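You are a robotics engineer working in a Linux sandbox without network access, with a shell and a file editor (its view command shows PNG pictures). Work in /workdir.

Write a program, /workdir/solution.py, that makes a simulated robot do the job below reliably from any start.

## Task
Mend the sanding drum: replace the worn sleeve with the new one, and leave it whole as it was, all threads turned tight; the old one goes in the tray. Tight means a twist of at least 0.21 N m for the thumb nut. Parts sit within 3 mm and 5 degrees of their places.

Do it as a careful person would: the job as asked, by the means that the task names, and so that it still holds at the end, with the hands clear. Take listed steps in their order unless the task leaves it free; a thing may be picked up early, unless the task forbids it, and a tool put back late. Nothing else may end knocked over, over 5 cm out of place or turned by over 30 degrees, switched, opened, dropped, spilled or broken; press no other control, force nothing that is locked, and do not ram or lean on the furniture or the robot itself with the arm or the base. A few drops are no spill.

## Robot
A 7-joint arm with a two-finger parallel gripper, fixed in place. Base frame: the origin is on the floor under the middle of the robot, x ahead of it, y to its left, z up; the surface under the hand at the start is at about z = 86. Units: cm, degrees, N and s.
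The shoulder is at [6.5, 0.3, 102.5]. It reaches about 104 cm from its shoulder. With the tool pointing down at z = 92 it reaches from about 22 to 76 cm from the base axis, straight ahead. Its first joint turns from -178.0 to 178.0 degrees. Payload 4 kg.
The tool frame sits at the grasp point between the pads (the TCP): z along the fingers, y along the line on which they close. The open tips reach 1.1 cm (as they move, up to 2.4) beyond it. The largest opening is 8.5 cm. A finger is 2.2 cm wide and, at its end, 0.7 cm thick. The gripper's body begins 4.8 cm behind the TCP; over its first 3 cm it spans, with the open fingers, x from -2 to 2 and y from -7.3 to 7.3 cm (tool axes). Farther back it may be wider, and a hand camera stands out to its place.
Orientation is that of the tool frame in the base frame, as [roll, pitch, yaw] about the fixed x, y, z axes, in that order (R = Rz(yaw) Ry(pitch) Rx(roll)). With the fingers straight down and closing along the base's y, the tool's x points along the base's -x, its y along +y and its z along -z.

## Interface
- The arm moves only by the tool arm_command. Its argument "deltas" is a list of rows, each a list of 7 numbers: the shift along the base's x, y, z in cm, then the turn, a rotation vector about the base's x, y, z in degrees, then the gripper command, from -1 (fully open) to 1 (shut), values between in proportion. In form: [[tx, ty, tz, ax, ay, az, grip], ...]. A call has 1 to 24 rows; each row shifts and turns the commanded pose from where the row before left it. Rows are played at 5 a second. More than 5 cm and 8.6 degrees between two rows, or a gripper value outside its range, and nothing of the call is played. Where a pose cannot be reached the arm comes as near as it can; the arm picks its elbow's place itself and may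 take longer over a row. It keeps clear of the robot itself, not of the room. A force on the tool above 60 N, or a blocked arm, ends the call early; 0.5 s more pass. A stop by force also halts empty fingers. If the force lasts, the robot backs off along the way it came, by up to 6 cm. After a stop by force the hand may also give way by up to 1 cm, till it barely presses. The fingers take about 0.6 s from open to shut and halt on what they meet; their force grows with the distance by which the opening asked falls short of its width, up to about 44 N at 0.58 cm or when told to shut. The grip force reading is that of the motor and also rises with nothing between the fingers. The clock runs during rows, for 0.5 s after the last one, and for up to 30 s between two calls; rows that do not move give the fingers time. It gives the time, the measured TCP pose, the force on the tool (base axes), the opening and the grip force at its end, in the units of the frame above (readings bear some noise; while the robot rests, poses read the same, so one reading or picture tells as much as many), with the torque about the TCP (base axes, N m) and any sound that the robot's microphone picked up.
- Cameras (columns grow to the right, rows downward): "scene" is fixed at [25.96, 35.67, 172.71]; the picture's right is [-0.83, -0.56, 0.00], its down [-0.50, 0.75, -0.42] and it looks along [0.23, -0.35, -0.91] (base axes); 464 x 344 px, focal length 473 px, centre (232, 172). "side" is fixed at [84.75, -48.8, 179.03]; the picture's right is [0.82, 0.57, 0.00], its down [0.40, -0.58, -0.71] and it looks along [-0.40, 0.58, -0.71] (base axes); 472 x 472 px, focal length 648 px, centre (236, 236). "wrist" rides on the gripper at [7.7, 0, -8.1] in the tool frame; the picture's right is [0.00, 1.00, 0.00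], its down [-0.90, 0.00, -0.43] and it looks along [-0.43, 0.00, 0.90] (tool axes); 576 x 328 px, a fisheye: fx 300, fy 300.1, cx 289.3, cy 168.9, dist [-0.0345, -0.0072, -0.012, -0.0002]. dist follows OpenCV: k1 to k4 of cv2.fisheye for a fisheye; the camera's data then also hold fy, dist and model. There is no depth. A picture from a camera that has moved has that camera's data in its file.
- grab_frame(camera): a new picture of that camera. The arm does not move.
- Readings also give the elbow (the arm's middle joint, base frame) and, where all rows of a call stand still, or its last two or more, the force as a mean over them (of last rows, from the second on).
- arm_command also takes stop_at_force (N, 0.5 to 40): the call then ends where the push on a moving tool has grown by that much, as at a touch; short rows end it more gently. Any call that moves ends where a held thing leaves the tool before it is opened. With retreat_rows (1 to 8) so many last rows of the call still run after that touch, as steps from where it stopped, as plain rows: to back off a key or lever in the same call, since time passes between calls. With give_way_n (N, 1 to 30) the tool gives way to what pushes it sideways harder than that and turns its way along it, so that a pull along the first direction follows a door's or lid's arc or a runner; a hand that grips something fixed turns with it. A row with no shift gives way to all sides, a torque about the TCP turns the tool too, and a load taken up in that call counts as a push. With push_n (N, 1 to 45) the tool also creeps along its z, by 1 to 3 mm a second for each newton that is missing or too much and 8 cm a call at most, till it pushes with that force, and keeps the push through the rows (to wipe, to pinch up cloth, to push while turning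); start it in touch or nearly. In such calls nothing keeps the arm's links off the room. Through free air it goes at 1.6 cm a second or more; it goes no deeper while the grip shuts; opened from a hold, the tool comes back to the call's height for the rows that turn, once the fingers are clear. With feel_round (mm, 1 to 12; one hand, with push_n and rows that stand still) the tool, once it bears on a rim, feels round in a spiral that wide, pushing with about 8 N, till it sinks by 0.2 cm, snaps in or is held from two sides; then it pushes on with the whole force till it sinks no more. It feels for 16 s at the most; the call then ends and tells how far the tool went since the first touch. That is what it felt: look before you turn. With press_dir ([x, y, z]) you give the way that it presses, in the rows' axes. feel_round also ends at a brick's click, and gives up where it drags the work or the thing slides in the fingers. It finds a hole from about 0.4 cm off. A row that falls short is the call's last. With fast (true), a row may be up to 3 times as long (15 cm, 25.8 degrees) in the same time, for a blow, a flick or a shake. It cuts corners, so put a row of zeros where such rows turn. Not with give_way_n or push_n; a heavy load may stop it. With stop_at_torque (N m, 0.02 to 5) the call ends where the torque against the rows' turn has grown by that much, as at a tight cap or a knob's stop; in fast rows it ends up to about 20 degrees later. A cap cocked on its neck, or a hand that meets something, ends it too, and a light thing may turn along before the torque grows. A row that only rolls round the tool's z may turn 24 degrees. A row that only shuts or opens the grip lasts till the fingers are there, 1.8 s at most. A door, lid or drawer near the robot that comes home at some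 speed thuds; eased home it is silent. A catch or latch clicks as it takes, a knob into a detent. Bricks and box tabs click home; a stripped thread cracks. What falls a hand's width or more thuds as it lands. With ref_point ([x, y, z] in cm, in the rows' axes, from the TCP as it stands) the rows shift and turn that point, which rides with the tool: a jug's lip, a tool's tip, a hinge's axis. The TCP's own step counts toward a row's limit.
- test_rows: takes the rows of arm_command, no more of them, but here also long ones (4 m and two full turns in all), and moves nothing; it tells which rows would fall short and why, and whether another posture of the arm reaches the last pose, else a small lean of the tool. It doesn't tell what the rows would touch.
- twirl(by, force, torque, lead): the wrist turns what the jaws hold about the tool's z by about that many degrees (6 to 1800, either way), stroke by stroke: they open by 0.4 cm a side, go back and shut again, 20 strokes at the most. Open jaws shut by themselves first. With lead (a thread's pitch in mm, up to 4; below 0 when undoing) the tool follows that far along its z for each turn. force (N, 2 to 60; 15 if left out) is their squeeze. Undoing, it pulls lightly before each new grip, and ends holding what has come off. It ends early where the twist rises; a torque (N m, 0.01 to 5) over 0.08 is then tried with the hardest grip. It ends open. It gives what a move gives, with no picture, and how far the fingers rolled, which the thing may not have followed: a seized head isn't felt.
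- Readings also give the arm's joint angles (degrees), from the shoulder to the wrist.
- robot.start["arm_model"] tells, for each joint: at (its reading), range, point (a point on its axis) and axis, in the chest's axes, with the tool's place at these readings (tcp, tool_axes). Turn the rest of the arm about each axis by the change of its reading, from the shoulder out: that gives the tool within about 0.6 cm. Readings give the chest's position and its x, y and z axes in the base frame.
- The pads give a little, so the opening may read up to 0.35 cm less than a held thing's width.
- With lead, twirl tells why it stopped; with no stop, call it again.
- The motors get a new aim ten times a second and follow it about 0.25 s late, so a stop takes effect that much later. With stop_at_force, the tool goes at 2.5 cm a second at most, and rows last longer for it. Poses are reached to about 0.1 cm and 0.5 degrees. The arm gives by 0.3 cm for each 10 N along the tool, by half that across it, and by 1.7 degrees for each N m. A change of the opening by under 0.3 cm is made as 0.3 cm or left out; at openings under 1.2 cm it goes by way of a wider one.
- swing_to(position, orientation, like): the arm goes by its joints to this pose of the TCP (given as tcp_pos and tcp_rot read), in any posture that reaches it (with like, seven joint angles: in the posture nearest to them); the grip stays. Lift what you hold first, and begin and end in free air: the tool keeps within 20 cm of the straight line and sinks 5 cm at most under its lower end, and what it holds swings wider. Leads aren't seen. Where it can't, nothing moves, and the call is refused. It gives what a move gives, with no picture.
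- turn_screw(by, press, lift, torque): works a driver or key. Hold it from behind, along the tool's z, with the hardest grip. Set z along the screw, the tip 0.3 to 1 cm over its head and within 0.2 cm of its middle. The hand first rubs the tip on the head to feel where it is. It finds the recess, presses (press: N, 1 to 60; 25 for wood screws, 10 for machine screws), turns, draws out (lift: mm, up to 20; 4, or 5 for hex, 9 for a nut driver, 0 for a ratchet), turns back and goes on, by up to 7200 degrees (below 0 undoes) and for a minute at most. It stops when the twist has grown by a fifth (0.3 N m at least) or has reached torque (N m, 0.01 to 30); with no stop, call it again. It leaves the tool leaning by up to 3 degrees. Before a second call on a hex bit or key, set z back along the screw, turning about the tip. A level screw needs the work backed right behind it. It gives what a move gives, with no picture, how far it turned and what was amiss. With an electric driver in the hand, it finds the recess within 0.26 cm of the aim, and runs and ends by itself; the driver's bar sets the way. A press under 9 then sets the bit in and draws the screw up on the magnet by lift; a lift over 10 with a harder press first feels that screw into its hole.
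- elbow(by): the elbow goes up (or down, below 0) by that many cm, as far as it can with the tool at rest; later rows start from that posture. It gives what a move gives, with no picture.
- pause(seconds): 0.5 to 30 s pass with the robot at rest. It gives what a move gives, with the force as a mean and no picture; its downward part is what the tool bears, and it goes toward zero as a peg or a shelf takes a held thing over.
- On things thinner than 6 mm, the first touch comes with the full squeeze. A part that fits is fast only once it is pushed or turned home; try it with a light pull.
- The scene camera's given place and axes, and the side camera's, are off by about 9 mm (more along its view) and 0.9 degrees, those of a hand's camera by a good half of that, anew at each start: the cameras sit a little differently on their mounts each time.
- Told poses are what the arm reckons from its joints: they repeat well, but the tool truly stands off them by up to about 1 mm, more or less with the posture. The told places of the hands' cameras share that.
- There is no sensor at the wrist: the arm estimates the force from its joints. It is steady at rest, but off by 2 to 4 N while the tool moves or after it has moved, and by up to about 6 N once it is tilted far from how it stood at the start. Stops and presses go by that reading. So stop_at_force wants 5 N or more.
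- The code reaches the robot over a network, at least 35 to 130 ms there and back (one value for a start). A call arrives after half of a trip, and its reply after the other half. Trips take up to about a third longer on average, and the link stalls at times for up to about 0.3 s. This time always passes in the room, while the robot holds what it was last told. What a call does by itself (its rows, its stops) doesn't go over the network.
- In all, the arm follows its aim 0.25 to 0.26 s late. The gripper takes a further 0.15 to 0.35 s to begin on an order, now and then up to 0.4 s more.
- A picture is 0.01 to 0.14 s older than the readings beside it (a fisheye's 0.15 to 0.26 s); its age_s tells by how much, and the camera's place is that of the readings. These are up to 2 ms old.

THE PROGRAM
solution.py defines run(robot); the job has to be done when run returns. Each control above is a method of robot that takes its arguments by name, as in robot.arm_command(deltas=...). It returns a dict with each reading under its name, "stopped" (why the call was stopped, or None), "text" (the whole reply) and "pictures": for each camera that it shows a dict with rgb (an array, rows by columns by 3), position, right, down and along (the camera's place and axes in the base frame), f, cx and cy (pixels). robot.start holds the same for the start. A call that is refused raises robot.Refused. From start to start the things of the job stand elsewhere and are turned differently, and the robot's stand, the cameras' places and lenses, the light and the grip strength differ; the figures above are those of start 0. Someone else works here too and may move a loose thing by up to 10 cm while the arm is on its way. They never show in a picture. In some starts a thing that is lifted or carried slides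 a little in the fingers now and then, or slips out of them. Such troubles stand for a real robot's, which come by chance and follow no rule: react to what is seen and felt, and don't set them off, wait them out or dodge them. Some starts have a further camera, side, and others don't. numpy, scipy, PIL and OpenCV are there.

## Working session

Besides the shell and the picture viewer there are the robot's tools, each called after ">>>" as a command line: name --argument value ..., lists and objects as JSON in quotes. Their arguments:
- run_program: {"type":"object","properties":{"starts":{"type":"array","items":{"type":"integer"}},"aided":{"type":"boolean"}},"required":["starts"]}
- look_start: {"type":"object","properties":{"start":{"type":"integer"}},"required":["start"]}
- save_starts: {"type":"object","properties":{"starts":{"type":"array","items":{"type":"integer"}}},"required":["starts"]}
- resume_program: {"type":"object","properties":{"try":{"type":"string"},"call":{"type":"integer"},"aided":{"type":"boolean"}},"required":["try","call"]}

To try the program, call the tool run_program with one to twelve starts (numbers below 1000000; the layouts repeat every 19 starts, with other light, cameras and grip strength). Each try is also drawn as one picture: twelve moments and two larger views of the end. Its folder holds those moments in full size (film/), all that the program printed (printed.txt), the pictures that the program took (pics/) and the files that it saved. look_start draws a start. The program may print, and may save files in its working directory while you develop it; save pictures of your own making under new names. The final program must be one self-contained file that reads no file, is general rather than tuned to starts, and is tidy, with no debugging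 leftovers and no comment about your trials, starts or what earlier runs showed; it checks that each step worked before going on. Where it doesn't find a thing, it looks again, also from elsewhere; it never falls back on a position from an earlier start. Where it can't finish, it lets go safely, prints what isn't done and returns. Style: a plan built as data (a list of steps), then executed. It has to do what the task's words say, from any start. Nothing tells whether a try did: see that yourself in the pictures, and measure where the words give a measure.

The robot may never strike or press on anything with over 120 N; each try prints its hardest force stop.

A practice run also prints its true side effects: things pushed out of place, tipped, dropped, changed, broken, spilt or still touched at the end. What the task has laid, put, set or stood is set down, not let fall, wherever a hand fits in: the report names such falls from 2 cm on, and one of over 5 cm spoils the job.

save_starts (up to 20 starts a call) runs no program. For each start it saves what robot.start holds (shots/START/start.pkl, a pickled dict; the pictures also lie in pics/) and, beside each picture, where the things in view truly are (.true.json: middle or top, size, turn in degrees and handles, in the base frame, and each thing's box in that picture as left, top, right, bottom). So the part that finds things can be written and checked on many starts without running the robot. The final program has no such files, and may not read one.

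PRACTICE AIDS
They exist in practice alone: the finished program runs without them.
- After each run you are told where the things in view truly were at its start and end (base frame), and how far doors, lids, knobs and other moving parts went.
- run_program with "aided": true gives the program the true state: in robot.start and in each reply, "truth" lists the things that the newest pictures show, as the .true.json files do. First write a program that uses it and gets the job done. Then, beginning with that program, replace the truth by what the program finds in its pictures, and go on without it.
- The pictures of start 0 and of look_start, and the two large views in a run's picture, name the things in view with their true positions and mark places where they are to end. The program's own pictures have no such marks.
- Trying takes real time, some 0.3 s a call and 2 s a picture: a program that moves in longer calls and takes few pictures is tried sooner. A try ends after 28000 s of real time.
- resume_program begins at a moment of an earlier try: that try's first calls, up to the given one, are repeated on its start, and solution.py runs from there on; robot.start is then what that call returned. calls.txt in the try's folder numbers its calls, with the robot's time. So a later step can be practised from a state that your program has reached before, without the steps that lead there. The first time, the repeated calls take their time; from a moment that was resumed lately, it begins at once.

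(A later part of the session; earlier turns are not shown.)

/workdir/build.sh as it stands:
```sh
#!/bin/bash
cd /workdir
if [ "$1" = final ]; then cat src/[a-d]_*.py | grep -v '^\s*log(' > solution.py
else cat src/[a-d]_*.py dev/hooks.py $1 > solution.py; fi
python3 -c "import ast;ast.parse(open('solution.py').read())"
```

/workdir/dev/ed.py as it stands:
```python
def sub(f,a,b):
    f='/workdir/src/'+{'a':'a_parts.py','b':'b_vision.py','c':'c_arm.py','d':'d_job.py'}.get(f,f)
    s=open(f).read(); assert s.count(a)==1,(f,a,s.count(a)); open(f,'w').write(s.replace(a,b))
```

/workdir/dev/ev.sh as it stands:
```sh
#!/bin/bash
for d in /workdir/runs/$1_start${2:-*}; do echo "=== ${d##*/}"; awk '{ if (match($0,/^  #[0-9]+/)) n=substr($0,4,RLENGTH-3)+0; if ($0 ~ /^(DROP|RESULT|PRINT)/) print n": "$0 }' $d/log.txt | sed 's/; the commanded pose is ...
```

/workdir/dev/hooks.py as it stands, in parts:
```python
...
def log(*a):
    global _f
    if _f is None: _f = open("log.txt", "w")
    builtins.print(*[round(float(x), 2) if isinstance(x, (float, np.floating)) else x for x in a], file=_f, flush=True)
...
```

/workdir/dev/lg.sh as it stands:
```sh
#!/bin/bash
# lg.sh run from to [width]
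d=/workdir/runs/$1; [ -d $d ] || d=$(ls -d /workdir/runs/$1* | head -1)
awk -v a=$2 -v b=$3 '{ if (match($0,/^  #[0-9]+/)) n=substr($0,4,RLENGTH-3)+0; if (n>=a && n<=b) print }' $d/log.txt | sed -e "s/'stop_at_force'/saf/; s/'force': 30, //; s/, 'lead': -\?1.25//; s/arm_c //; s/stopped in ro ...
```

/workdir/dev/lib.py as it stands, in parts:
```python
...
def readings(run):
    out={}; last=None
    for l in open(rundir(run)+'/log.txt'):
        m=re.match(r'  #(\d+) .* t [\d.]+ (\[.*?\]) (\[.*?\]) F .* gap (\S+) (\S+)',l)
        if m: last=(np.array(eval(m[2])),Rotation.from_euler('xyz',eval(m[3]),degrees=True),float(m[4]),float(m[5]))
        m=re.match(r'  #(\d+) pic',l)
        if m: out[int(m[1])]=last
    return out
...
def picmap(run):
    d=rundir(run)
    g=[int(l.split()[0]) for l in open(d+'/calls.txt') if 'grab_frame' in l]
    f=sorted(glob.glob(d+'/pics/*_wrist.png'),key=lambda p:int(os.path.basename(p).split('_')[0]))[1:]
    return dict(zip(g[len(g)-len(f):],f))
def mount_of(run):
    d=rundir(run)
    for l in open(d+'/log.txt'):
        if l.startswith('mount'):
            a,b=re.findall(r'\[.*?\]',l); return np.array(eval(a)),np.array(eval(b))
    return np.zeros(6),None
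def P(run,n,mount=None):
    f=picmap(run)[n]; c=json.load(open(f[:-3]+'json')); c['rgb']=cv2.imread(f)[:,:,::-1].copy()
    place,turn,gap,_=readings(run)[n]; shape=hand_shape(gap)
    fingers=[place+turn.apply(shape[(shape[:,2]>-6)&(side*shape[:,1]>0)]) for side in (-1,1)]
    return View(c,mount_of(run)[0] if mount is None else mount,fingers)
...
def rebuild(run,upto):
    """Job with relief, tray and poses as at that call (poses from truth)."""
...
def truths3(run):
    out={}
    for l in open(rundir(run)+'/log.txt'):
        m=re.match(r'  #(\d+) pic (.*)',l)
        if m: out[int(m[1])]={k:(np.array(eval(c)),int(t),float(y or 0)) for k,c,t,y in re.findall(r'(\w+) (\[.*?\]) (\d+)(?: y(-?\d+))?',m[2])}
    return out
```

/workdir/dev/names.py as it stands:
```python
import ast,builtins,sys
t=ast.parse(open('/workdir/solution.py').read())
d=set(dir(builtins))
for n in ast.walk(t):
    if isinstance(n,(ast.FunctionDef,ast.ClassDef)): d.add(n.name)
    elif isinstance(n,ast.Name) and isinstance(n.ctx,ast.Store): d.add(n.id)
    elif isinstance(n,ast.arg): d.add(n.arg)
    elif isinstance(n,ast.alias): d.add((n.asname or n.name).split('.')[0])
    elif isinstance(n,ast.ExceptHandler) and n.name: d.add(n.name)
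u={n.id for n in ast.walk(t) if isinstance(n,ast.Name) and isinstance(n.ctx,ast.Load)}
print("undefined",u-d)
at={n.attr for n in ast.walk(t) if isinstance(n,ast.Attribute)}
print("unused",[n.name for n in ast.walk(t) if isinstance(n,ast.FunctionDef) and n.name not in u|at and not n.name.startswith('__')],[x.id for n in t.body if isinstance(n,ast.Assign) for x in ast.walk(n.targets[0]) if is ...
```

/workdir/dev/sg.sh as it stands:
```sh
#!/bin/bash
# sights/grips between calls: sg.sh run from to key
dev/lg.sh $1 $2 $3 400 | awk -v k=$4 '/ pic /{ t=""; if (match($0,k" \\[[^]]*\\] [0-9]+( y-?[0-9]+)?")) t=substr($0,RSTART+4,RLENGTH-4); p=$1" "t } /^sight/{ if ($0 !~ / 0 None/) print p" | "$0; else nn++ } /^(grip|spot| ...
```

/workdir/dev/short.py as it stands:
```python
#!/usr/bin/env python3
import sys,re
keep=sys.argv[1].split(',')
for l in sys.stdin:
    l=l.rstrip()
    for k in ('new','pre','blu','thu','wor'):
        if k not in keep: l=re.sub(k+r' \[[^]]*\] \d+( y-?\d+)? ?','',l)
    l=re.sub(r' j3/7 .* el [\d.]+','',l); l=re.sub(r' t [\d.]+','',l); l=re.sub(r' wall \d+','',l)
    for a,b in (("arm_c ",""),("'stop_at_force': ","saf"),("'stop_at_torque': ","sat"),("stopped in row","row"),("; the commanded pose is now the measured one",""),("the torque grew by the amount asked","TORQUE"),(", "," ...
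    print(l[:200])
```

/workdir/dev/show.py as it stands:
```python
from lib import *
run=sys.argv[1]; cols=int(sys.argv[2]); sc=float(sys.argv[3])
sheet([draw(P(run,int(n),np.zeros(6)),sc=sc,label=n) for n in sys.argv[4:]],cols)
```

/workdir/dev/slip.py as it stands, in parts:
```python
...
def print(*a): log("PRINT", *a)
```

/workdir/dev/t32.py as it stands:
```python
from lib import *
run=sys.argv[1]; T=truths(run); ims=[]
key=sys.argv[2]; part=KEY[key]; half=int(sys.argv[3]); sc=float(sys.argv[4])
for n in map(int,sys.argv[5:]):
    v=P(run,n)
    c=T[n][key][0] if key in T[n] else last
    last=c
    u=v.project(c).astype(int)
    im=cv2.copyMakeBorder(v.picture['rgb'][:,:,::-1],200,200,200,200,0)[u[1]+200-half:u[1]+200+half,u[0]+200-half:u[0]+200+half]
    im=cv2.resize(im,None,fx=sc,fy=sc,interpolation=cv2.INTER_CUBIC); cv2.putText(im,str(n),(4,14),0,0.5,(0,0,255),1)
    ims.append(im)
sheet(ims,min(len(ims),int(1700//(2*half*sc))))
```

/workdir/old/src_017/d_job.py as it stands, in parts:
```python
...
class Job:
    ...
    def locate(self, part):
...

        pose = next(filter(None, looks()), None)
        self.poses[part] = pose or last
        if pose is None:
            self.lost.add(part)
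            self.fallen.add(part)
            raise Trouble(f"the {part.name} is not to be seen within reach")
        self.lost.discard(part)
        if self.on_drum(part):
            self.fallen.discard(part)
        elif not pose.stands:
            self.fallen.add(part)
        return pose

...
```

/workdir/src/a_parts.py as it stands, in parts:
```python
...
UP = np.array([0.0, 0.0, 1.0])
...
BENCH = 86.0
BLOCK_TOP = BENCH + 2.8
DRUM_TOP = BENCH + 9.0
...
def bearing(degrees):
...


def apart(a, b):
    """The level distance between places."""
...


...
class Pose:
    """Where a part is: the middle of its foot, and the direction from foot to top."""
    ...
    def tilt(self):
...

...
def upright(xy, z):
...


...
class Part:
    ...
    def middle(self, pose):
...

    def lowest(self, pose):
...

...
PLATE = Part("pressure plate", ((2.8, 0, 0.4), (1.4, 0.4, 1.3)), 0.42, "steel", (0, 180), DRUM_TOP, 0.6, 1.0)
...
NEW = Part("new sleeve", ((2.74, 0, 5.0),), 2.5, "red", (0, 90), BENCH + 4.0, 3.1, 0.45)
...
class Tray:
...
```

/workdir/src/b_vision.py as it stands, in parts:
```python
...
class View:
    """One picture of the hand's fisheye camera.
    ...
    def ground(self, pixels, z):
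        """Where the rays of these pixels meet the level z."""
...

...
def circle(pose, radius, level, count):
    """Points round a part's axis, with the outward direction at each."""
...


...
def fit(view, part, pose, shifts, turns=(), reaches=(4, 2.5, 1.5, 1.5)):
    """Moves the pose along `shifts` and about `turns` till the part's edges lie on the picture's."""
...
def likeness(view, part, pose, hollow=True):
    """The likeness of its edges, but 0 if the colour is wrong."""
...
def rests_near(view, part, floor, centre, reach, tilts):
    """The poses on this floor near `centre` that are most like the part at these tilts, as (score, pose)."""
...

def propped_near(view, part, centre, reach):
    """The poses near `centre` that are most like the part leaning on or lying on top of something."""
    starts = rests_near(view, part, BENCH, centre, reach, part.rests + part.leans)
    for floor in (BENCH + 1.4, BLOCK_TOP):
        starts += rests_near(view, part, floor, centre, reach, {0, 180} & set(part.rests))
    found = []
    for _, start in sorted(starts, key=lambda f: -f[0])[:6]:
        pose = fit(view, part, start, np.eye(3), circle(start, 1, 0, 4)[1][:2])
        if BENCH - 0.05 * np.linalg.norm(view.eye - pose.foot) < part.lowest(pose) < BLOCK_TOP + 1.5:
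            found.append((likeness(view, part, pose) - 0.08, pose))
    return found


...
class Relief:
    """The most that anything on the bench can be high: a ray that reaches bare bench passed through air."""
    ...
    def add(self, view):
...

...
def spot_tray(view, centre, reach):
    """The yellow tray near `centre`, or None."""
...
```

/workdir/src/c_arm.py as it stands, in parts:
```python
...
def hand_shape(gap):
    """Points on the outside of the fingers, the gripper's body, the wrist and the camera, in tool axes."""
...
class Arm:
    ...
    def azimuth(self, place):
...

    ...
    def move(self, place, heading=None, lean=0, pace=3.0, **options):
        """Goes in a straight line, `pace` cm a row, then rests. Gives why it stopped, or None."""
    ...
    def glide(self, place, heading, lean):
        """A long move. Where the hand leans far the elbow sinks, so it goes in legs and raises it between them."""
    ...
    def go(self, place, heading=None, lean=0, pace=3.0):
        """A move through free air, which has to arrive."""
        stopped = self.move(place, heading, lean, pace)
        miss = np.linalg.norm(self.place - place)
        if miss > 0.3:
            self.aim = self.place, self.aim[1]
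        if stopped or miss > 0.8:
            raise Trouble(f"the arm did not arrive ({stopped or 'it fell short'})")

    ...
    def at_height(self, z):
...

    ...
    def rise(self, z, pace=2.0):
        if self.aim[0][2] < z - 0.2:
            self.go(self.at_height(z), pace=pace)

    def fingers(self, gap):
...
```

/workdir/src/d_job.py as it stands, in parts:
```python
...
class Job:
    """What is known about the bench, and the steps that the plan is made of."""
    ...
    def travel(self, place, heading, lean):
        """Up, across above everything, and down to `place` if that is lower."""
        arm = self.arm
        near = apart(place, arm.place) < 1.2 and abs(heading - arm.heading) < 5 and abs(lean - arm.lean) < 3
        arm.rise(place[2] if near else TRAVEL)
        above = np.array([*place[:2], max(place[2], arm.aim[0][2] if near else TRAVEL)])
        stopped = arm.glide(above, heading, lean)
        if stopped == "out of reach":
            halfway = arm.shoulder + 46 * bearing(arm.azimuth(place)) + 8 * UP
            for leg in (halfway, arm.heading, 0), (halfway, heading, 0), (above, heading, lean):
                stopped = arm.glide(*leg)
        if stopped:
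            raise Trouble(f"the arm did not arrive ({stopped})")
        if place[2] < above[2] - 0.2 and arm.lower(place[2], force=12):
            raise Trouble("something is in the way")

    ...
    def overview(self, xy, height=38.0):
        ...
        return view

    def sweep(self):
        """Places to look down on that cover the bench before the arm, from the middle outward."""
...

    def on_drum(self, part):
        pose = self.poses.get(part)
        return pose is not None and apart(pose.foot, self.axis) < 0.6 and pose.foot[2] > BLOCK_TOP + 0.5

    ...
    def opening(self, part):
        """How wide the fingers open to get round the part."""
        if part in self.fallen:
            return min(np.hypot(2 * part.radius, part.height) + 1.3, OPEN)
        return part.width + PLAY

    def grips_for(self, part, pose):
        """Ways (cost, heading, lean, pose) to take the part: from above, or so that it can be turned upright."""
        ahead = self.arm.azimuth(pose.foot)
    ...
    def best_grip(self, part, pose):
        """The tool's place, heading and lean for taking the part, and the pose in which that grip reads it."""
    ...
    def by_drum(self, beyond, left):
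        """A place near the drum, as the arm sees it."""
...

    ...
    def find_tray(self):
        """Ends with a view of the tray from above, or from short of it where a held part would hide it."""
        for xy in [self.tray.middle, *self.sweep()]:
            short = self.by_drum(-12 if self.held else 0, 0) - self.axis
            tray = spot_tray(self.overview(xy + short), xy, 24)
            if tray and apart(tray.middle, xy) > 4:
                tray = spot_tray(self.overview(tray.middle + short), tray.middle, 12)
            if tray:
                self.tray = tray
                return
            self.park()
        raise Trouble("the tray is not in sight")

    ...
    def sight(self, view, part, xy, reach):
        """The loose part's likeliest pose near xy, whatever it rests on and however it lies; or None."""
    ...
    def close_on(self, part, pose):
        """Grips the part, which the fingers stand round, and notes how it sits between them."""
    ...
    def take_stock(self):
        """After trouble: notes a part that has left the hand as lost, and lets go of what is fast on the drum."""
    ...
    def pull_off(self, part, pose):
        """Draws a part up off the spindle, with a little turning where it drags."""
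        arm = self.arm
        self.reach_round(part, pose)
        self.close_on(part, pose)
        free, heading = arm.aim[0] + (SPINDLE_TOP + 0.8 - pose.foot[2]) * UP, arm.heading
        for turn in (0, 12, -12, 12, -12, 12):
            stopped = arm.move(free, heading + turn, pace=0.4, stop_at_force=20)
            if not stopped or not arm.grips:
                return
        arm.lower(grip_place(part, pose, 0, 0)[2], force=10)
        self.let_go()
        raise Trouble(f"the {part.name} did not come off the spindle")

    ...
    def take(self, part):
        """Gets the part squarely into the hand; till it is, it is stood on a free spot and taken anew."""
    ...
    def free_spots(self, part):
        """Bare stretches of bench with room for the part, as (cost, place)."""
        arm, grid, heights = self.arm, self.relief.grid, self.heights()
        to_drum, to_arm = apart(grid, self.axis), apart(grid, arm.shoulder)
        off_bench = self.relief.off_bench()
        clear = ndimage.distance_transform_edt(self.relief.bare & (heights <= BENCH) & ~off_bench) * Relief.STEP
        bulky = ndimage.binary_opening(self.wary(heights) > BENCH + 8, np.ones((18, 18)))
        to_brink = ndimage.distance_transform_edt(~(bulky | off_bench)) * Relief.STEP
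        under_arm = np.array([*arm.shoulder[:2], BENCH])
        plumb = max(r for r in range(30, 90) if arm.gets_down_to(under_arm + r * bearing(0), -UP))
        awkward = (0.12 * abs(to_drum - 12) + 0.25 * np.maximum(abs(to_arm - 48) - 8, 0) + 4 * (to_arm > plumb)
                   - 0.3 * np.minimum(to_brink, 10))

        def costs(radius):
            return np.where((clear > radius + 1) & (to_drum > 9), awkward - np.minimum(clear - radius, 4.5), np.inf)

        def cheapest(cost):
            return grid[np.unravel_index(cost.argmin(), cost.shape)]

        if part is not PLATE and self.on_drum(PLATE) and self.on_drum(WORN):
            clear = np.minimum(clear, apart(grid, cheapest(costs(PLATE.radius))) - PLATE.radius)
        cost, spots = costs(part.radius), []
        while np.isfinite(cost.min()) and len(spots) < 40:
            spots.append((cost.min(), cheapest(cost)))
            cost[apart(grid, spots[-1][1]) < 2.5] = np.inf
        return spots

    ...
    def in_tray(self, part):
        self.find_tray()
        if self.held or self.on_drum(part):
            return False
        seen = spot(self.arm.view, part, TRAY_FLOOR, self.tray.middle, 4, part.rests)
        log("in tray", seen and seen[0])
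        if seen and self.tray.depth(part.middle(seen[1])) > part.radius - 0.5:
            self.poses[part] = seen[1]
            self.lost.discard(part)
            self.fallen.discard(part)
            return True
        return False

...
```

```bash
cd /workdir && for s in 27 43 44 45 46; do dev/ev.sh 026 $s 12; done; grep -c DROP runs/026_*/log.txt | tr '\n' ' '
```

```text
=== 026_start27
171: DROP worn sleeve [-5.78 15.46  9.92]
192: DROP worn sleeve [-7.32 15.11 22.18]
244: DROP worn sleeve [-5.98 15.16 12.96]
308: put back the pressure plate: (stopped in row 5: the held thing left the tool)
5 321: put back the pressure plate: there is no room for the hand at the pressure plate
6 321: set down what is held: there is no room for the hand at the pressure plate
325: Not done: put back the pressure plate; put back the blue collar; start the thumb nut on its thread; turn the thumb nut tight;
=== 026_start43
91: DROP thumb nut [  1.83 -11.01  11.8 ]
5 92: take off the thumb nut: (out of reach)
6 97: lift the hand clear: (out of reach)
102: Not done: take off the thumb nut; take off the blue collar; take off the pressure plate; put the worn sleeve in the tray; put
=== 026_start44
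111: DROP blue collar [-8.35 -9.08 15.94]
186: DROP worn sleeve [-8.71 15.6  19.42]
203: DROP worn sleeve [-17.78  14.6   22.81]
2 296: put the worn sleeve in the tray: the worn sleeve is not to be seen within reach
2 422: put the worn sleeve in the tray: (out of reach)
432: Not done: put the worn sleeve in the tray; put on the new sleeve; put back the pressure plate; put back the blue collar; star
=== 026_start45
88: DROP thumb nut [-3.42 27.43 19.2 ]
138: take off the thumb nut: the thumb nut is not to be seen within reach
234: DROP pressure plate [  4.88 -16.72  19.26]
303: DROP new sleeve [-1.57 -3.8  19.15]
2 351: put on the new sleeve: the new sleeve is not to be seen within reach
2 438: put on the new sleeve: something is in the way
509: put on the new sleeve: the new sleeve is not to be seen within reach
509: Not done: put on the new sleeve; put back the pressure plate; put back the blue collar; start the thumb nut on its thread; tu
=== 026_start46
177: DROP worn sleeve [-6.01 15.59 16.53]
198: DROP worn sleeve [-12.08  13.87  24.78]
287: put the worn sleeve in the tray: the worn sleeve is not to be seen within reach
3 382: put the worn sleeve in the tray: the fingers did not close on the worn sleeve
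454: Not done: put the worn sleeve in the tray; put on the new sleeve; put back the pressure plate; put back the blue collar; star
runs/026_start19/log.txt:3 runs/026_start21/log.txt:1 runs/026_start27/log.txt:3 runs/026_start28/log.txt:1 runs/026_start29/log.txt:3 runs/026_start31/log.txt:3 runs/026_start43/log.txt:1 runs/026_start44/log.txt:3 runs/026_start45/log.txt:3 runs/026_start46/log.txt:2 
```

```bash
cd /workdir && dev/lg.sh 026_start27 305 323 170 | dev/short.py pre | cut -c1-150; echo; dev/lg.sh 026_start43 87 94 330 | dev/short.py thu | cut -c1-330
```

```text
 #305 pic pre [61.1,3.1,86.7] 0 
 #306 [60.96,3.0,90.08] [9.9,0.1,-42.0] F [1.7,-1.6,0.0] Tz 0.0 gap 2.72 26.6
 #307 pic pre [61.0,3.0,87.9] 0 
hold pressure plate steady 0.55 [0.03 0.  0. ] free 0.54 [ 0.04 0.01 -0.03] 0.42 foot [60.94 3.08 87.25]
> thread_on pressure plate 
 #308 [60.9,3.02,97.65] [9.9,0.1,-42.0] F [0.6,-0.7,-0.5] Tz 0.14 gap 1.8 0.0 row 5: the held thing left the tool; the commande
PRINT put back the pressure plate: the arm did not arrive (row 5: the held thing left the tool)
> put_on pressure plate
> locate pressure plate
 #309 [60.91,3.01,97.65] [9.9,0.1,-42.0] F [0.8,-0.7,-0.6] Tz 0.1 gap 4.4 0.1
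 #310 [60.91,2.97,105.26] [9.9,0.1,-42.0] F [0.0,-0.6,0.6] Tz 0.08 gap 4.4 0.1
 #311 [57.38,2.91,107.44] [9.7,-25.2,3.2] F [1.0,0.3,-0.9] Tz 0.07 gap 4.4 0.0
 #312 pic pre [61.1,3.2,86.6] 0 
sight pressure plate 22 0.8 (array([60.97, 3.22,86.65]),0,0)
 #313 [60.9,3.23,105.29] [-9.9,0.0,93.4] F [0.1,0.1,0.3] Tz 0.01 gap 4.4 0.1
 #314 {saf: 12} [60.91,3.29,95.05] [-9.9,0.0,93.4] F [0.4,-0.9,-0.5] Tz 0.0 gap 4.4 0.1
 #315 pic pre [61.1,3.2,86.6] 0 
sight pressure plate 1.5 0.67 (array([61.03, 3.25,86.65]),0,0)
> pick_up pressure plate 
grip [61.03 3.25 89. ] 93.39 0 0.0
 #316 [60.91,3.28,95.06] [-9.9,0.0,93.4] F [0.6,-0.9,-0.5] Tz 0.0 gap 7.12 0.0
 #317 [61.01,3.24,95.05] [-9.9,0.0,93.4] F [0.7,-0.4,-0.7] Tz 0.03 gap 7.12 0.1
 #318 {saf: 8} [60.97,3.29,88.98] [-9.9,0.0,93.4] F [0.7,-0.6,-0.3] Tz 0.13 gap 7.12 0.1
 #319 [60.97,3.3,88.98] [-9.9,0.0,93.4] F [0.7,-0.5,-0.3] Tz 0.11 gap 4.6 0.0
 #320 [60.97,3.29,88.99] [-9.8,0.0,93.4] F [0.6,-0.6,-0.1] Tz 0.12 gap 2.6 33.0
 #321 [60.98,3.29,90.49] [-9.9,0.0,93.4] F [0.1,0.0,-1.1] Tz 0.05 gap 2.6 32.7
> set_down 
PRINT put back the pressure plate: there is no room for the hand at the pressure plate
> put_on pressure plate
> set_down 
PRINT put back the pressure plate: there is no room for the hand at the pressure plate
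> put_on pressure plate
> set_down 
PRINT put back the pressure plate: there is no room for the hand at the pressure plate
> put_on pressure plate
> set_down 
PRINT put back the pressure plate: there is no room for the hand at the pressure plate
> put_on pressure plate
> set_down 
PRINT put back the pressure plate: there is no room for the hand at the pressure plate
> set_down 
PRINT set down what is held: there is no room for the hand at the pressure plate
> set_down 
PRINT set down what is held: there is no room for the hand at the pressure plate
> set_down 
PRINT set down what is held: there is no room for the hand at the pressure plate
> set_down 
PRINT set down what is held: there is no room for the hand at the pressure plate
> set_down 
PRINT set down what is held: there is no room for the hand at the pressure plate
> set_down 
PRINT set down what is held: there is no room for the hand at the pressure plate
 #322 {saf: 6} [61.03,3.29,88.97] [-9.8,0.0,93.4] F [0.2,-1.2,-0.2] Tz 0.18 gap 2.6 32.9 row 5: FORCE
 #323 {saf: 6} [61.02,3.28,88.97] [-9.8,0.0,93.4] F [0.2,-1.3,-0.1] Tz 0.19 gap 2.6 32.7 row 4: FORCE

 #87 [67.07,3.02,105.29] [-9.9,-0.2,123.1] F [0.1,0.0,0.1] Tz 0.1 gap 3.05 33.1
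 #88 [69.12,-7.97,105.23] [-9.7,-0.3,53.3] F [0.2,0.7,0.0] Tz 0.19 gap 3.05 32.9
 #89 {saf: 12} [69.18,-7.95,97.76] [-175.5,5.9,53.0] F [0.1,0.6,0.2] Tz 0.15 gap 3.05 33.6
 #90 [69.16,-7.98,97.8] [-175.5,6.0,53.0] F [0.2,0.8,0.8] Tz 0.11 gap 3.85 0.2 heard: thud
 #91 [69.16,-7.98,97.8] [-175.5,6.0,53.0] F [0.3,0.7,0.7] Tz 0.12 gap 2.15 0.2
DROP thumb nut [ 1.83 -11.01 11.8 ]
PRINT take off the thumb nut: the arm did not arrive (the held thing left the tool)
> set_aside thumb nut
 #92 [69.15,-7.92,100.92] [-175.5,5.9,53.0] F [0.5,0.4,0.1] Tz 0.09 gap 2.15 0.0 OOR
PRINT take off the thumb nut: the arm did not arrive (out of reach)
> set_aside thumb nut
 #93 [69.06,-7.91,101.15] [-175.4,5.9,53.0] F [0.3,0.0,0.5] Tz 0.03 gap 2.15 0.0 OOR
PRINT take off the thumb nut: the arm did not arrive (out of reach)
> set_aside thumb nut
 #94 [69.08,-7.94,101.23] [-175.5,5.9,53.0] F [0.5,0.6,0.4] Tz 0.13 gap 2.15 0.0 OOR
PRINT take off the thumb nut: the arm did not arrive (out of reach)
> set_aside thumb nut
```

```bash
cd /workdir && dev/sg.sh 026_start45 300 460 new | cut -c1-130 | uniq -f1 | head -32; dev/lg.sh 026_start44 418 424 130 | dev/short.py wor| cut -c1-130 | grep -v pic; dev/lg.sh 026_start46 374 384 130 | dev/short.py wor | cut -c1-130| grep -E "sight|grip"
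```

```text
DROP new sleeve [-1.57 -3.8 19.15]
PRINT put on the new sleeve: the arm did not arrive (the held thing left the tool)
#312 [56.1, 7.2, 96.4] 31 y-178 | 22 0.54 ([55.03, 13.33, 88.5 ]), 0, 0)
#322 [56.1, 7.2, 96.4] 31 y-178 | 22 0.53 ([54.2 , 6.24, 88.74]), 90, 117)
PRINT put on the new sleeve: the new sleeve is not to be seen within reach
#357 [56.1, 7.2, 96.4] 31 y-178 | 22 0.57 ([55.66, 2.18, 88.71]), 54, 126)
#363 [56.1, 7.2, 96.4] 31 y-178 | 22 0.54 ([55.02, 13.34, 88.5 ]), 0, 0)
#373 [56.1, 7.2, 96.4] 31 y-178 | 22 0.55 ([53.99, 6.31, 88.74]), 90, 121)
PRINT put on the new sleeve: the new sleeve is not to be seen within reach
#408 [56.1, 7.2, 96.4] 31 y-178 | 22 0.59 ([55.69, 1.94, 88.45]), 53, 127)
#414 [56.1, 7.2, 96.4] 31 y-178 | 22 0.57 ([55.09, 13.35, 88.5 ]), 0, 0)
#423 [56.3, 7.0, 96.4] 30 y-175 | 22 0.6 ([58.87, 4.22, 91.35]), 53, 166)
#426 [56.3, 7.0, 96.4] 30 y-175 | 12 0.56 ([49.55, 13.76, 90. ]), 55, -46)
#433 [56.3, 7.0, 96.4] 29 y-175 | 22 0.52 ([54.31, 6.08, 88.74]), 90, 122)
PRINT put on the new sleeve: something is in the way
#449 [56.4, 6.9, 96.4] 29 y-178 | 22 0.47 ([56.49, 1.36, 89.12]), 28, -7)
PRINT put on the new sleeve: something is in the way
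in tray None
> locate worn sleeve
 #419 [60.83,21.36,108.04] [-9.6,-9.1,-18.8] F [0.3,-1.0,0.5] Tz 0.08 gap 7.07 0.0 OO
 #420 [47.65,19.59,110.57] [-9.9,-0.1,-18.8] F [0.1,0.6,-0.3] Tz 0.11 gap 7.07 0.1
 #421 [47.68,19.61,110.54] [-9.9,-0.1,-34.7] F [-1.0,-0.6,0.1] Tz 0.11 gap 7.07 0.0
 #422 [55.52,23.29,107.85] [0,0.0,-34.6] F [2.0,-0.2,1.8] Tz -0.05 gap 7.07 0.0 OOR
PRINT put the worn sleeve in the tray: the arm did not arrive (out of reach)
> put_in_tray worn sleeve
> locate worn sleeve
 #423 [55.58,23.32,107.83] [-9.9,-0.1,-34.6] F [0.4,-2.3,-0.1] Tz -0.02 gap 7.07 0.1 O
 #424 [47.65,19.54,110.46] [0,0.3,-34.7] F [0.6,-2.6,0.2] Tz 0.01 gap 7.07 0.1
sight worn sleeve 22 0 None
```

```bash
cd /workdir && grep -E "^  #(40[0-9]|41[0-9]|42[0-4]) " runs/026_start44/log.txt | grep -v " pic" | sed -E 's/ F \[[^]]*\] Tz \S+ gap \S+ \S+//; s/arm_c//' | cut -c1-190; cd dev; python3 show.py 026_start45 4 0.7 305 307 312 322
```

```text
  #401   t 1223.7 [52.63, 12.59, 107.39] [179.7, -24.6, 15.9] j3/7 102.6 -21.1 el 142.9 
  #403   t 1231.9 [43.0, 10.01, 107.47] [179.7, -24.7, 15.9] j3/7 56.6 -26.5 el 142.68 
  #405   t 1241.1 [62.33, 15.2, 107.41] [179.7, -24.6, 15.9] j3/7 114.7 -26.3 el 138.69 
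  #407   t 1250.3 [67.72, -5.42, 105.22] [180.0, -7.7, 70.8] j3/7 106.8 58.3 el 126.61 
  #408  {'stop_at_force': 12} t 1254.5 [67.71, -5.37, 97.22] [179.9, -7.7, 70.8] j3/7 107.8 53.5 el 124.61 
  #410   t 1262.5 [67.73, -5.42, 105.25] [179.9, -7.7, 70.8] j3/7 106.9 58.3 el 126.6 
  #411   t 1266.5 [45.19, 33.15, 107.35] [-180.0, -24.8, 40.7] j3/7 106.4 -25.3 el 141.61 
  #413   t 1275.4 [56.44, 29.14, 105.9] [180.0, -9.1, 69.3] j3/7 93.8 10.2 el 128.1 OOR 
  #414   t 1277.4 [47.65, 19.48, 110.59] [179.7, 0.0, 69.1] j3/7 87.8 7.4 el 133.41 
  #415   t 1279.0 [47.62, 19.51, 110.6] [179.8, 0.0, 84.9] j3/7 87.5 23.0 el 133.29 
  #416   t 1280.4 [55.63, 23.19, 107.88] [179.9, 0.1, 84.9] j3/7 95.9 30.6 el 129.29 OOR 
  #417   t 1284.0 [55.94, 11.87, 113.42] [-179.7, -25.3, 13.1] j3/7 88.9 -32.8 el 139.4 
  #419   t 1287.1 [60.83, 21.36, 108.04] [-179.6, -9.1, -18.8] j3/7 98.9 -69.1 el 129.69 OOR 
  #420   t 1289.1 [47.65, 19.59, 110.57] [-179.9, -0.1, -18.8] j3/7 89.0 -79.8 el 133.71 
  #421   t 1290.7 [47.68, 19.61, 110.54] [-179.9, -0.1, -34.7] j3/7 93.2 -93.2 el 134.9 
  #422   t 1292.1 [55.52, 23.29, 107.85] [180.0, 0.0, -34.6] j3/7 93.6 -90.0 el 128.81 OOR 
  #423   t 1293.1 [55.58, 23.32, 107.83] [-179.9, -0.1, -34.6] j3/7 91.8 -90.6 el 128.3 OOR 
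  #424   t 1294.9 [47.65, 19.54, 110.46] [180.0, 0.3, -34.7] j3/7 87.6 -96.5 el 133.2 Traceback (most recent call last):
  File "/workdir/dev/show.py", line 3, in <module>
    sheet([draw(P(run,int(n),np.zeros(6)),sc=sc,label=n) for n in sys.argv[4:]],cols)
                ~^^^^^^^^^^^^^^^^^^^^^^^^
  File "/workdir/dev/lib.py", line 30, in P
    f=picmap(run)[n]; c=json.load(open(f[:-3]+'json')); c['rgb']=cv2.imread(f)[:,:,::-1].copy()
      ~~~~~~~~~~~^^^
KeyError: 305
```

```bash
cd /workdir/dev; python3 - <<'E'
from lib import *
r='026_start45'; ns=[n for n in picmap(r) if 303<n<352]; print(ns)
print([ (n,readings(r)[n][0].round()) for n in ns[:3]+ns[-4:]])
E
python3 t32.py 026_start45 new 70 1.7 $(python3 -c "
from lib import *
ns=[n for n in picmap('026_start45') if 303<n<352];print(*ns[:4],*ns[-3:])")
```

```text
[306, 308, 310, 312, 315, 318, 320, 322, 325, 328, 330, 332, 334, 336, 338, 341, 344, 346, 348, 351]
[(306, array([ 52.,   4., 107.])), (308, array([ 41.,   3., 107.])), (310, array([ 51.,  14., 107.])), (344, array([ 42., -36., 107.])), (346, array([ 57.,   8., 105.])), (348, array([ 57.,   8., 105.])), (351, array([ 57.,   8., 105.]))]
```

View /workdir/dev/t.png

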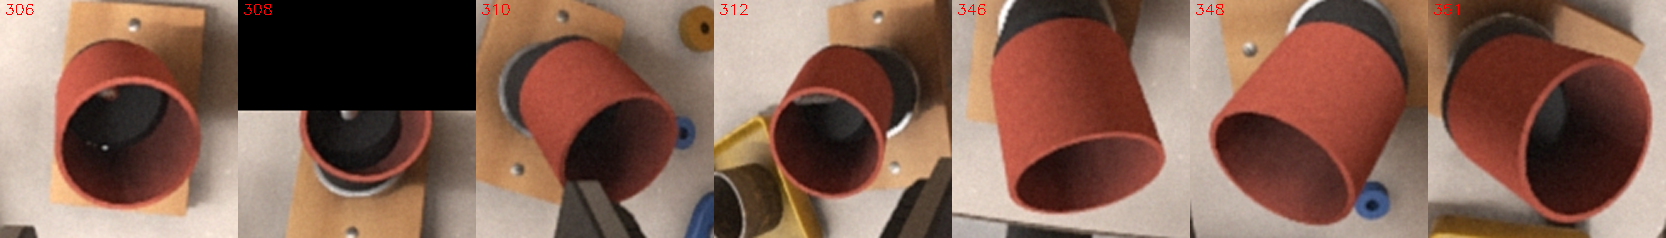

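```bash
cd /workdir/dev && cat > e43.py <<'E'
from ed import sub
# hung sleeve
sub('b','''def propped_near(view, part, centre, reach):
    """The poses near `centre` that are most like the part leaning on or lying on top of something."""
    starts = rests_near(view, part, BENCH, centre, reach, part.rests + part.leans)
    for floor in (BENCH + 1.4, BLOCK_TOP):
        starts += rests_near(view, part, floor, centre, reach, {0, 180} & set(part.rests))
    found = []
    for _, start in sorted(starts, key=lambda f: -f[0])[:6]:
        pose = fit(view, part, start, np.eye(3), circle(start, 1, 0, 4)[1][:2])
        if BENCH - 0.05 * np.linalg.norm(view.eye - pose.foot) < part.lowest(pose) < BLOCK_TOP + 1.5:
            found.append((likeness(view, part, pose) - 0.08, pose))
    return found
''','''def fitted_freely(view, part, starts):
    """The best of these (score, pose), each fitted anew at any height and tilt."""
    best = [start for _, start in sorted(starts, key=lambda f: -f[0])[:6]]
    poses = [fit(view, part, start, np.eye(3), circle(start, 1, 0, 4)[1][:2]) for start in best]
    return [(likeness(view, part, pose) - 0.08, pose) for pose in poses]


def propped_near(view, part, centre, reach):
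    """The poses near `centre` that are most like the part leaning on or lying on top of something."""
    starts = rests_near(view, part, BENCH, centre, reach, part.rests + part.leans)
    for floor in (BENCH + 1.4, BLOCK_TOP):
        starts += rests_near(view, part, floor, centre, reach, {0, 180} & set(part.rests))
    return [(score, pose) for score, pose in fitted_freely(view, part, starts)
            if BENCH - 0.05 * np.linalg.norm(view.eye - pose.foot) < part.lowest(pose) < BLOCK_TOP + 1.5]


def caught_on_spindle(view, part, axis):
    """The poses that are most like a sleeve that hangs over the spindle without having gone onto the drum."""
    starts = [found for tilt in (0, 15, 30, 45)
              for found in rests_near(view, part, DRUM_TOP - tilt / 15, axis, 2.5, (tilt,))]
    return [(score, pose) for score, pose in fitted_freely(view, part, starts)
            if np.linalg.norm(part.middle(pose) - [*axis, DRUM_TOP + 2]) < part.radius]
''')
sub('d','''            if part in self.fallen:
                yield propped_near(view, part, xy, reach)
''','''            if part in self.fallen:
                if part.bore > 1 and apart(xy, self.axis) < reach + part.radius:
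                    yield caught_on_spindle(view, part, self.axis)
                yield propped_near(view, part, xy, reach)
''')
sub('d','''        return pose is not None and apart(pose.foot, self.axis) < 0.6 and pose.foot[2] > BLOCK_TOP + 0.5''',
'''        return bool(pose) and apart(pose.foot, self.axis) < 0.6 and pose.foot[2] > BLOCK_TOP + 0.5 and pose.tilt < 6''')
# reach
sub('d','''        if stopped == "out of reach":
            halfway = arm.shoulder + 46 * bearing(arm.azimuth(place)) + 8 * UP
            for leg in (halfway, arm.heading, 0), (halfway, heading, 0), (above, heading, lean):
                stopped = arm.glide(*leg)
''','''        halfway = arm.shoulder + 46 * bearing(arm.azimuth(place)) + 8 * UP
        for turn_round in arm.glide, arm.swing:
            if stopped == "out of reach":
                arm.glide(halfway, arm.heading, 0)
                turn_round(halfway, heading, 0)
                stopped = arm.glide(above, heading, lean)
''')
sub('c','''        """A move through free air, which has to arrive."""
        stopped = self.move(place, heading, lean, pace)
        miss''','''        """A move through free air, which has to arrive."""
        self.check_arrival(place, self.move(place, heading, lean, pace))

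    def check_arrival(self, place, stopped):
        miss''')
sub('c','''        if self.aim[0][2] < z - 0.2:
            self.go(self.at_height(z), pace=pace)
''','''        """Goes up to z; at the end of its reach the hand draws in toward the shoulder on the way."""
        if self.aim[0][2] < z - 0.2:
            goal = self.at_height(z)
            stopped = self.move(goal, pace=pace)
            if stopped == "out of reach":
                goal -= 4 * bearing(self.azimuth(goal))
                stopped = self.move(goal, pace=pace)
            self.check_arrival(goal, stopped)
''')
# tray
sub('d','''        """Ends with a view of the tray from above, or from short of it where a held part would hide it."""
        for xy in [self.tray.middle, *self.sweep()]:
            short = self.by_drum(-12 if self.held else 0, 0) - self.axis
            tray = spot_tray(self.overview(xy + short), xy, 24)
            if tray and apart(tray.middle, xy) > 4:
                tray = spot_tray(self.overview(tray.middle + short), tray.middle, 12)
''','''        """Ends with a view of the tray from above, or from over the drum where a held part would hide it."""
        for xy in [self.tray.middle, *self.sweep()]:
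            tray = spot_tray(self.overview(self.axis if self.held else xy), xy, 24)
            if tray and apart(tray.middle, xy) > 4 and not self.held:
                tray = spot_tray(self.overview(tray.middle), tray.middle, 12)
''')
sub('d','''        if self.held or self.on_drum(part):
            return False
''','''        if self.on_drum(part):
            return False
''')
sub('d','''        if part in self.fallen:
            with suppress(Trouble):  # if it has fallen into the tray and can't be had, it may stay there
                self.take(part)
            self.take_stock()
        if not self.in_tray(part):
''','''        if self.held or part in self.fallen:
            self.find_tray()
            with suppress(Trouble):  # if it has fallen into the tray and can't be had, it may stay there
                self.take(part)
            self.take_stock()
        if self.held or not self.in_tray(part):
''')
# spots
sub('d','''        """Bare stretches of bench with room for the part, as (cost, place)."""''','''        """Bare stretches of bench with room for the part, as (cost, place); those just seen bare come first."""''')
sub('d','''        clear = ndimage.distance_transform_edt(self.relief.bare & (heights <= BENCH) & ~off_bench) * Relief.STEP
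''','''        empty = (heights <= BENCH) & ~off_bench
        clear, once_clear = (ndimage.distance_transform_edt(e) * Relief.STEP for e in (empty & self.relief.bare, empty))
''')
sub('d','''        def costs(radius):
            return np.where((clear > radius + 1) & (to_drum > 9), awkward - np.minimum(clear - radius, 4.5), np.inf)
''','''        def costs(radius):
            sure, unsure = (np.where((room > radius + 1) & (to_drum > 9), -np.minimum(room - radius, 4.5), np.inf)
                            for room in (clear, once_clear))
            return awkward + np.minimum(sure, unsure + 8)
''')
sub('d','''        self.close_on(part, pose)
        arm.rise(arm.place[2] + 1.5, pace=0.7)
''','''        self.close_on(part, pose)
        arm.rise(arm.place[2] + 1.5, pace=0.7)
        self.relief.bare = self.relief.bare | (apart(self.relief.grid, part.middle(pose)) < part.radius + 2)
''')
E
python3 e43.py; cat > t35.py <<'E'
from lib import *
r='026_start45'; job=rebuild(r,300); job.fallen.add(NEW); T=truths3(r); ims=[]
for n in (306,310,312,320,346,348,351):
    v=P(r,n); t=time.time()
    p=job.sight(v,NEW,v.ground(v.middle,BENCH),22); print(n,T[n]['new'],round(time.time()-t,1))
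job.poses[NEW]=p=job.sight(P(r,306),NEW,job.axis,22); print(job.on_drum(NEW))
print(job.best_grip(NEW,upright(NEW.middle(p),NEW.lowest(p)))[:3], job.best_grip(NEW,p)[:3])
r='026_start27'; job=rebuild(r,312); job.poses.pop(PLATE); job.poses[NEW]=upright(job.axis,NEW.seat)
job.relief.add(P(r,312))
print([(round(c,1),s[:2].round()) for c,s in job.free_spots(PLATE)[:5]])
job.relief.bare=job.relief.bare|(apart(job.relief.grid,[61,3.2])<4.8)
print([(round(c,1),s[:2].round()) for c,s in job.free_spots(PLATE)[:5]])
# tray from over the drum
for d in sorted(glob.glob('/workdir/runs/019_*')+glob.glob('/workdir/runs/026_*')):
    run=d.split('/')[-1]
    m,ax=mount_of(run)
    if ax is None: continue
    ns=[n for n in picmap(run) if n<12 and readings(run)[n][0][2]>110]; v=P(run,ns[-1]); pl,tu,_,_=readings(run)[ns[-1]]
    sl=np.vstack([circle(Pose(pl+tu.apply([0,0,5.4]),tu.apply([0,0,-1])),2.9,l,24)[0] for l in (0,5)])
    sh=hand_shape(5.4); f=[pl+tu.apply(sh[(sh[:,2]>-6)&(s*sh[:,1]>0)]) for s in (-1,1)]
    v=View(v.picture,m,f+[sl]); tr=spot_tray(v,ax,30)
    print(run[-2:],tr and (tr.middle-ax).round(),end='; ')
E
python3 t35.py 2>&1 | sed 's/np.float64//g; s/array//g'
```

```text
sight new sleeve 22 0.8294603212014874 (([56.14,  7.18, 96.49]), 30, -148)
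306 (([56.1,  7.2, 96.4]), 31, -178.0) 2.4
sight new sleeve 22 0.7025291039671951 (([56.08,  7.24, 96.48]), 30, -149)
310 (([56.1,  7.2, 96.4]), 31, -178.0) 5.4
sight new sleeve 22 0.7821857652489562 (([56.14,  7.07, 96.53]), 30, -148)
312 (([56.1,  7.2, 96.4]), 31, -178.0) 2.4
sight new sleeve 22 0.8225299434397672 (([56.1 ,  7.17, 96.28]), 32, -143)
320 (([56.1,  7.2, 96.4]), 31, -178.0) 2.4
sight new sleeve 22 0.7940123621198473 (([56.15,  7.21, 96.46]), 30, -148)
346 (([56.1,  7.2, 96.4]), 31, -178.0) 2.3
sight new sleeve 22 0.8403340870089723 (([56.1 ,  7.15, 96.46]), 32, -147)
348 (([56.1,  7.2, 96.4]), 31, -178.0) 2.3
sight new sleeve 22 0.8416063752331816 (([56.17,  7.2 , 96.48]), 31, -149)
351 (([56.1,  7.2, 96.4]), 31, -178.0) 2.3
sight new sleeve 22 0.8294603212014874 (([56.14,  7.18, 96.49]), 30, -148)
False
[([56.14,  7.18, 98.08]), (83.14058814748074), 0] [([55.85,  7.  , 97.78]), (31.74583367547578), np.int64(15)]
[((2.8), ([73., -8.])), ((3.2), ([71., -6.])), ((3.6), ([ 74., -10.])), ((3.7), ([63., 43.])), ((3.7), ([74., 27.]))]
[((-3.7), ([60.,  3.])), ((-3.2), ([62.,  3.])), ((-2.3), ([58.,  5.])), ((-1.9), ([65.,  3.])), ((2.8), ([73., -8.]))]
22 [ 1. 15.]; 32 None; 33 None; 34 None; 36 [-3. 23.]; 37 None; 38 None; 39 None; 40 [ 3. 15.]; 41 [ 1. 15.]; 42 [ 2. 13.]; 19 None; 21 [ 3. 15.]; 27 None; 28 None; 29 [-6. 18.]; 31 None; 43 None; 44 None; 45 None; 46 None; 
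```

```bash
cd /workdir/dev && cat > e44.py <<'E'
from ed import sub
sub('d','''        """A pose from which the camera looks straight down on xy, or as near to that as the arm gets."""
        arm = self.arm
        heading = arm.azimuth(xy)
        place = np.array([*xy[:2], BENCH + height - 10.6]) - 3.5 * bearing(heading)
''','''        """A pose from which the camera looks straight down on xy, or as near to that as the arm gets.

        A held part would hide xy, so with one the hand keeps off to the drum's side.
        """
        arm = self.arm
        ahead = arm.azimuth(xy)
        heading = ahead + (np.copysign(90, ahead - arm.azimuth(self.axis)) if self.held else 0)
        place = np.array([*xy[:2], BENCH + height - 10.6]) - (12.5 if self.held else 3.5) * bearing(heading)
''')
sub('d','''            place = place + toward * bearing(heading)
''','''            place = place + toward * bearing(ahead)
''')
sub('d','''        """Ends with a view of the tray from above, or from over the drum where a held part would hide it."""
        for xy in [self.tray.middle, *self.sweep()]:
            tray = spot_tray(self.overview(self.axis if self.held else xy), xy, 24)
            if tray and apart(tray.middle, xy) > 4 and not self.held:
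''','''        """Ends with a view of the tray from above."""
        for xy in [self.tray.middle, *self.sweep()]:
            tray = spot_tray(self.overview(xy), xy, 24)
            if tray and apart(tray.middle, xy) > 4:
''')
E
python3 e44.py; python3 names.py
cat > traymove.py <<'E'

_sd = Job.set_down
_once = []
def _sd2(self, spots):
    if len(spots) == 1 and not _once:
        _once.append(1)
        rng = np.random.default_rng(int(abs(self.axis.sum()) * 1000))
        shift = 5 * bearing(self.arm.azimuth(self.axis) + rng.uniform(-20, 100))
        self.tray = Tray(self.tray.middle + shift[:2], self.tray.heading); spots = [(0, spots[0][1] + shift)]
        log("DROP tray-fake", shift)
    return _sd(self, spots)
Job.set_down = _sd2
E
sed -i 's/^SEED, DROPS, CHANCE = .*/SEED, DROPS, CHANCE = 2, 3, 0.16/' slip.py; cd ..; ./build.sh "dev/slip.py dev/traymove.py"
```

```text
undefined set()
unused [] []
```

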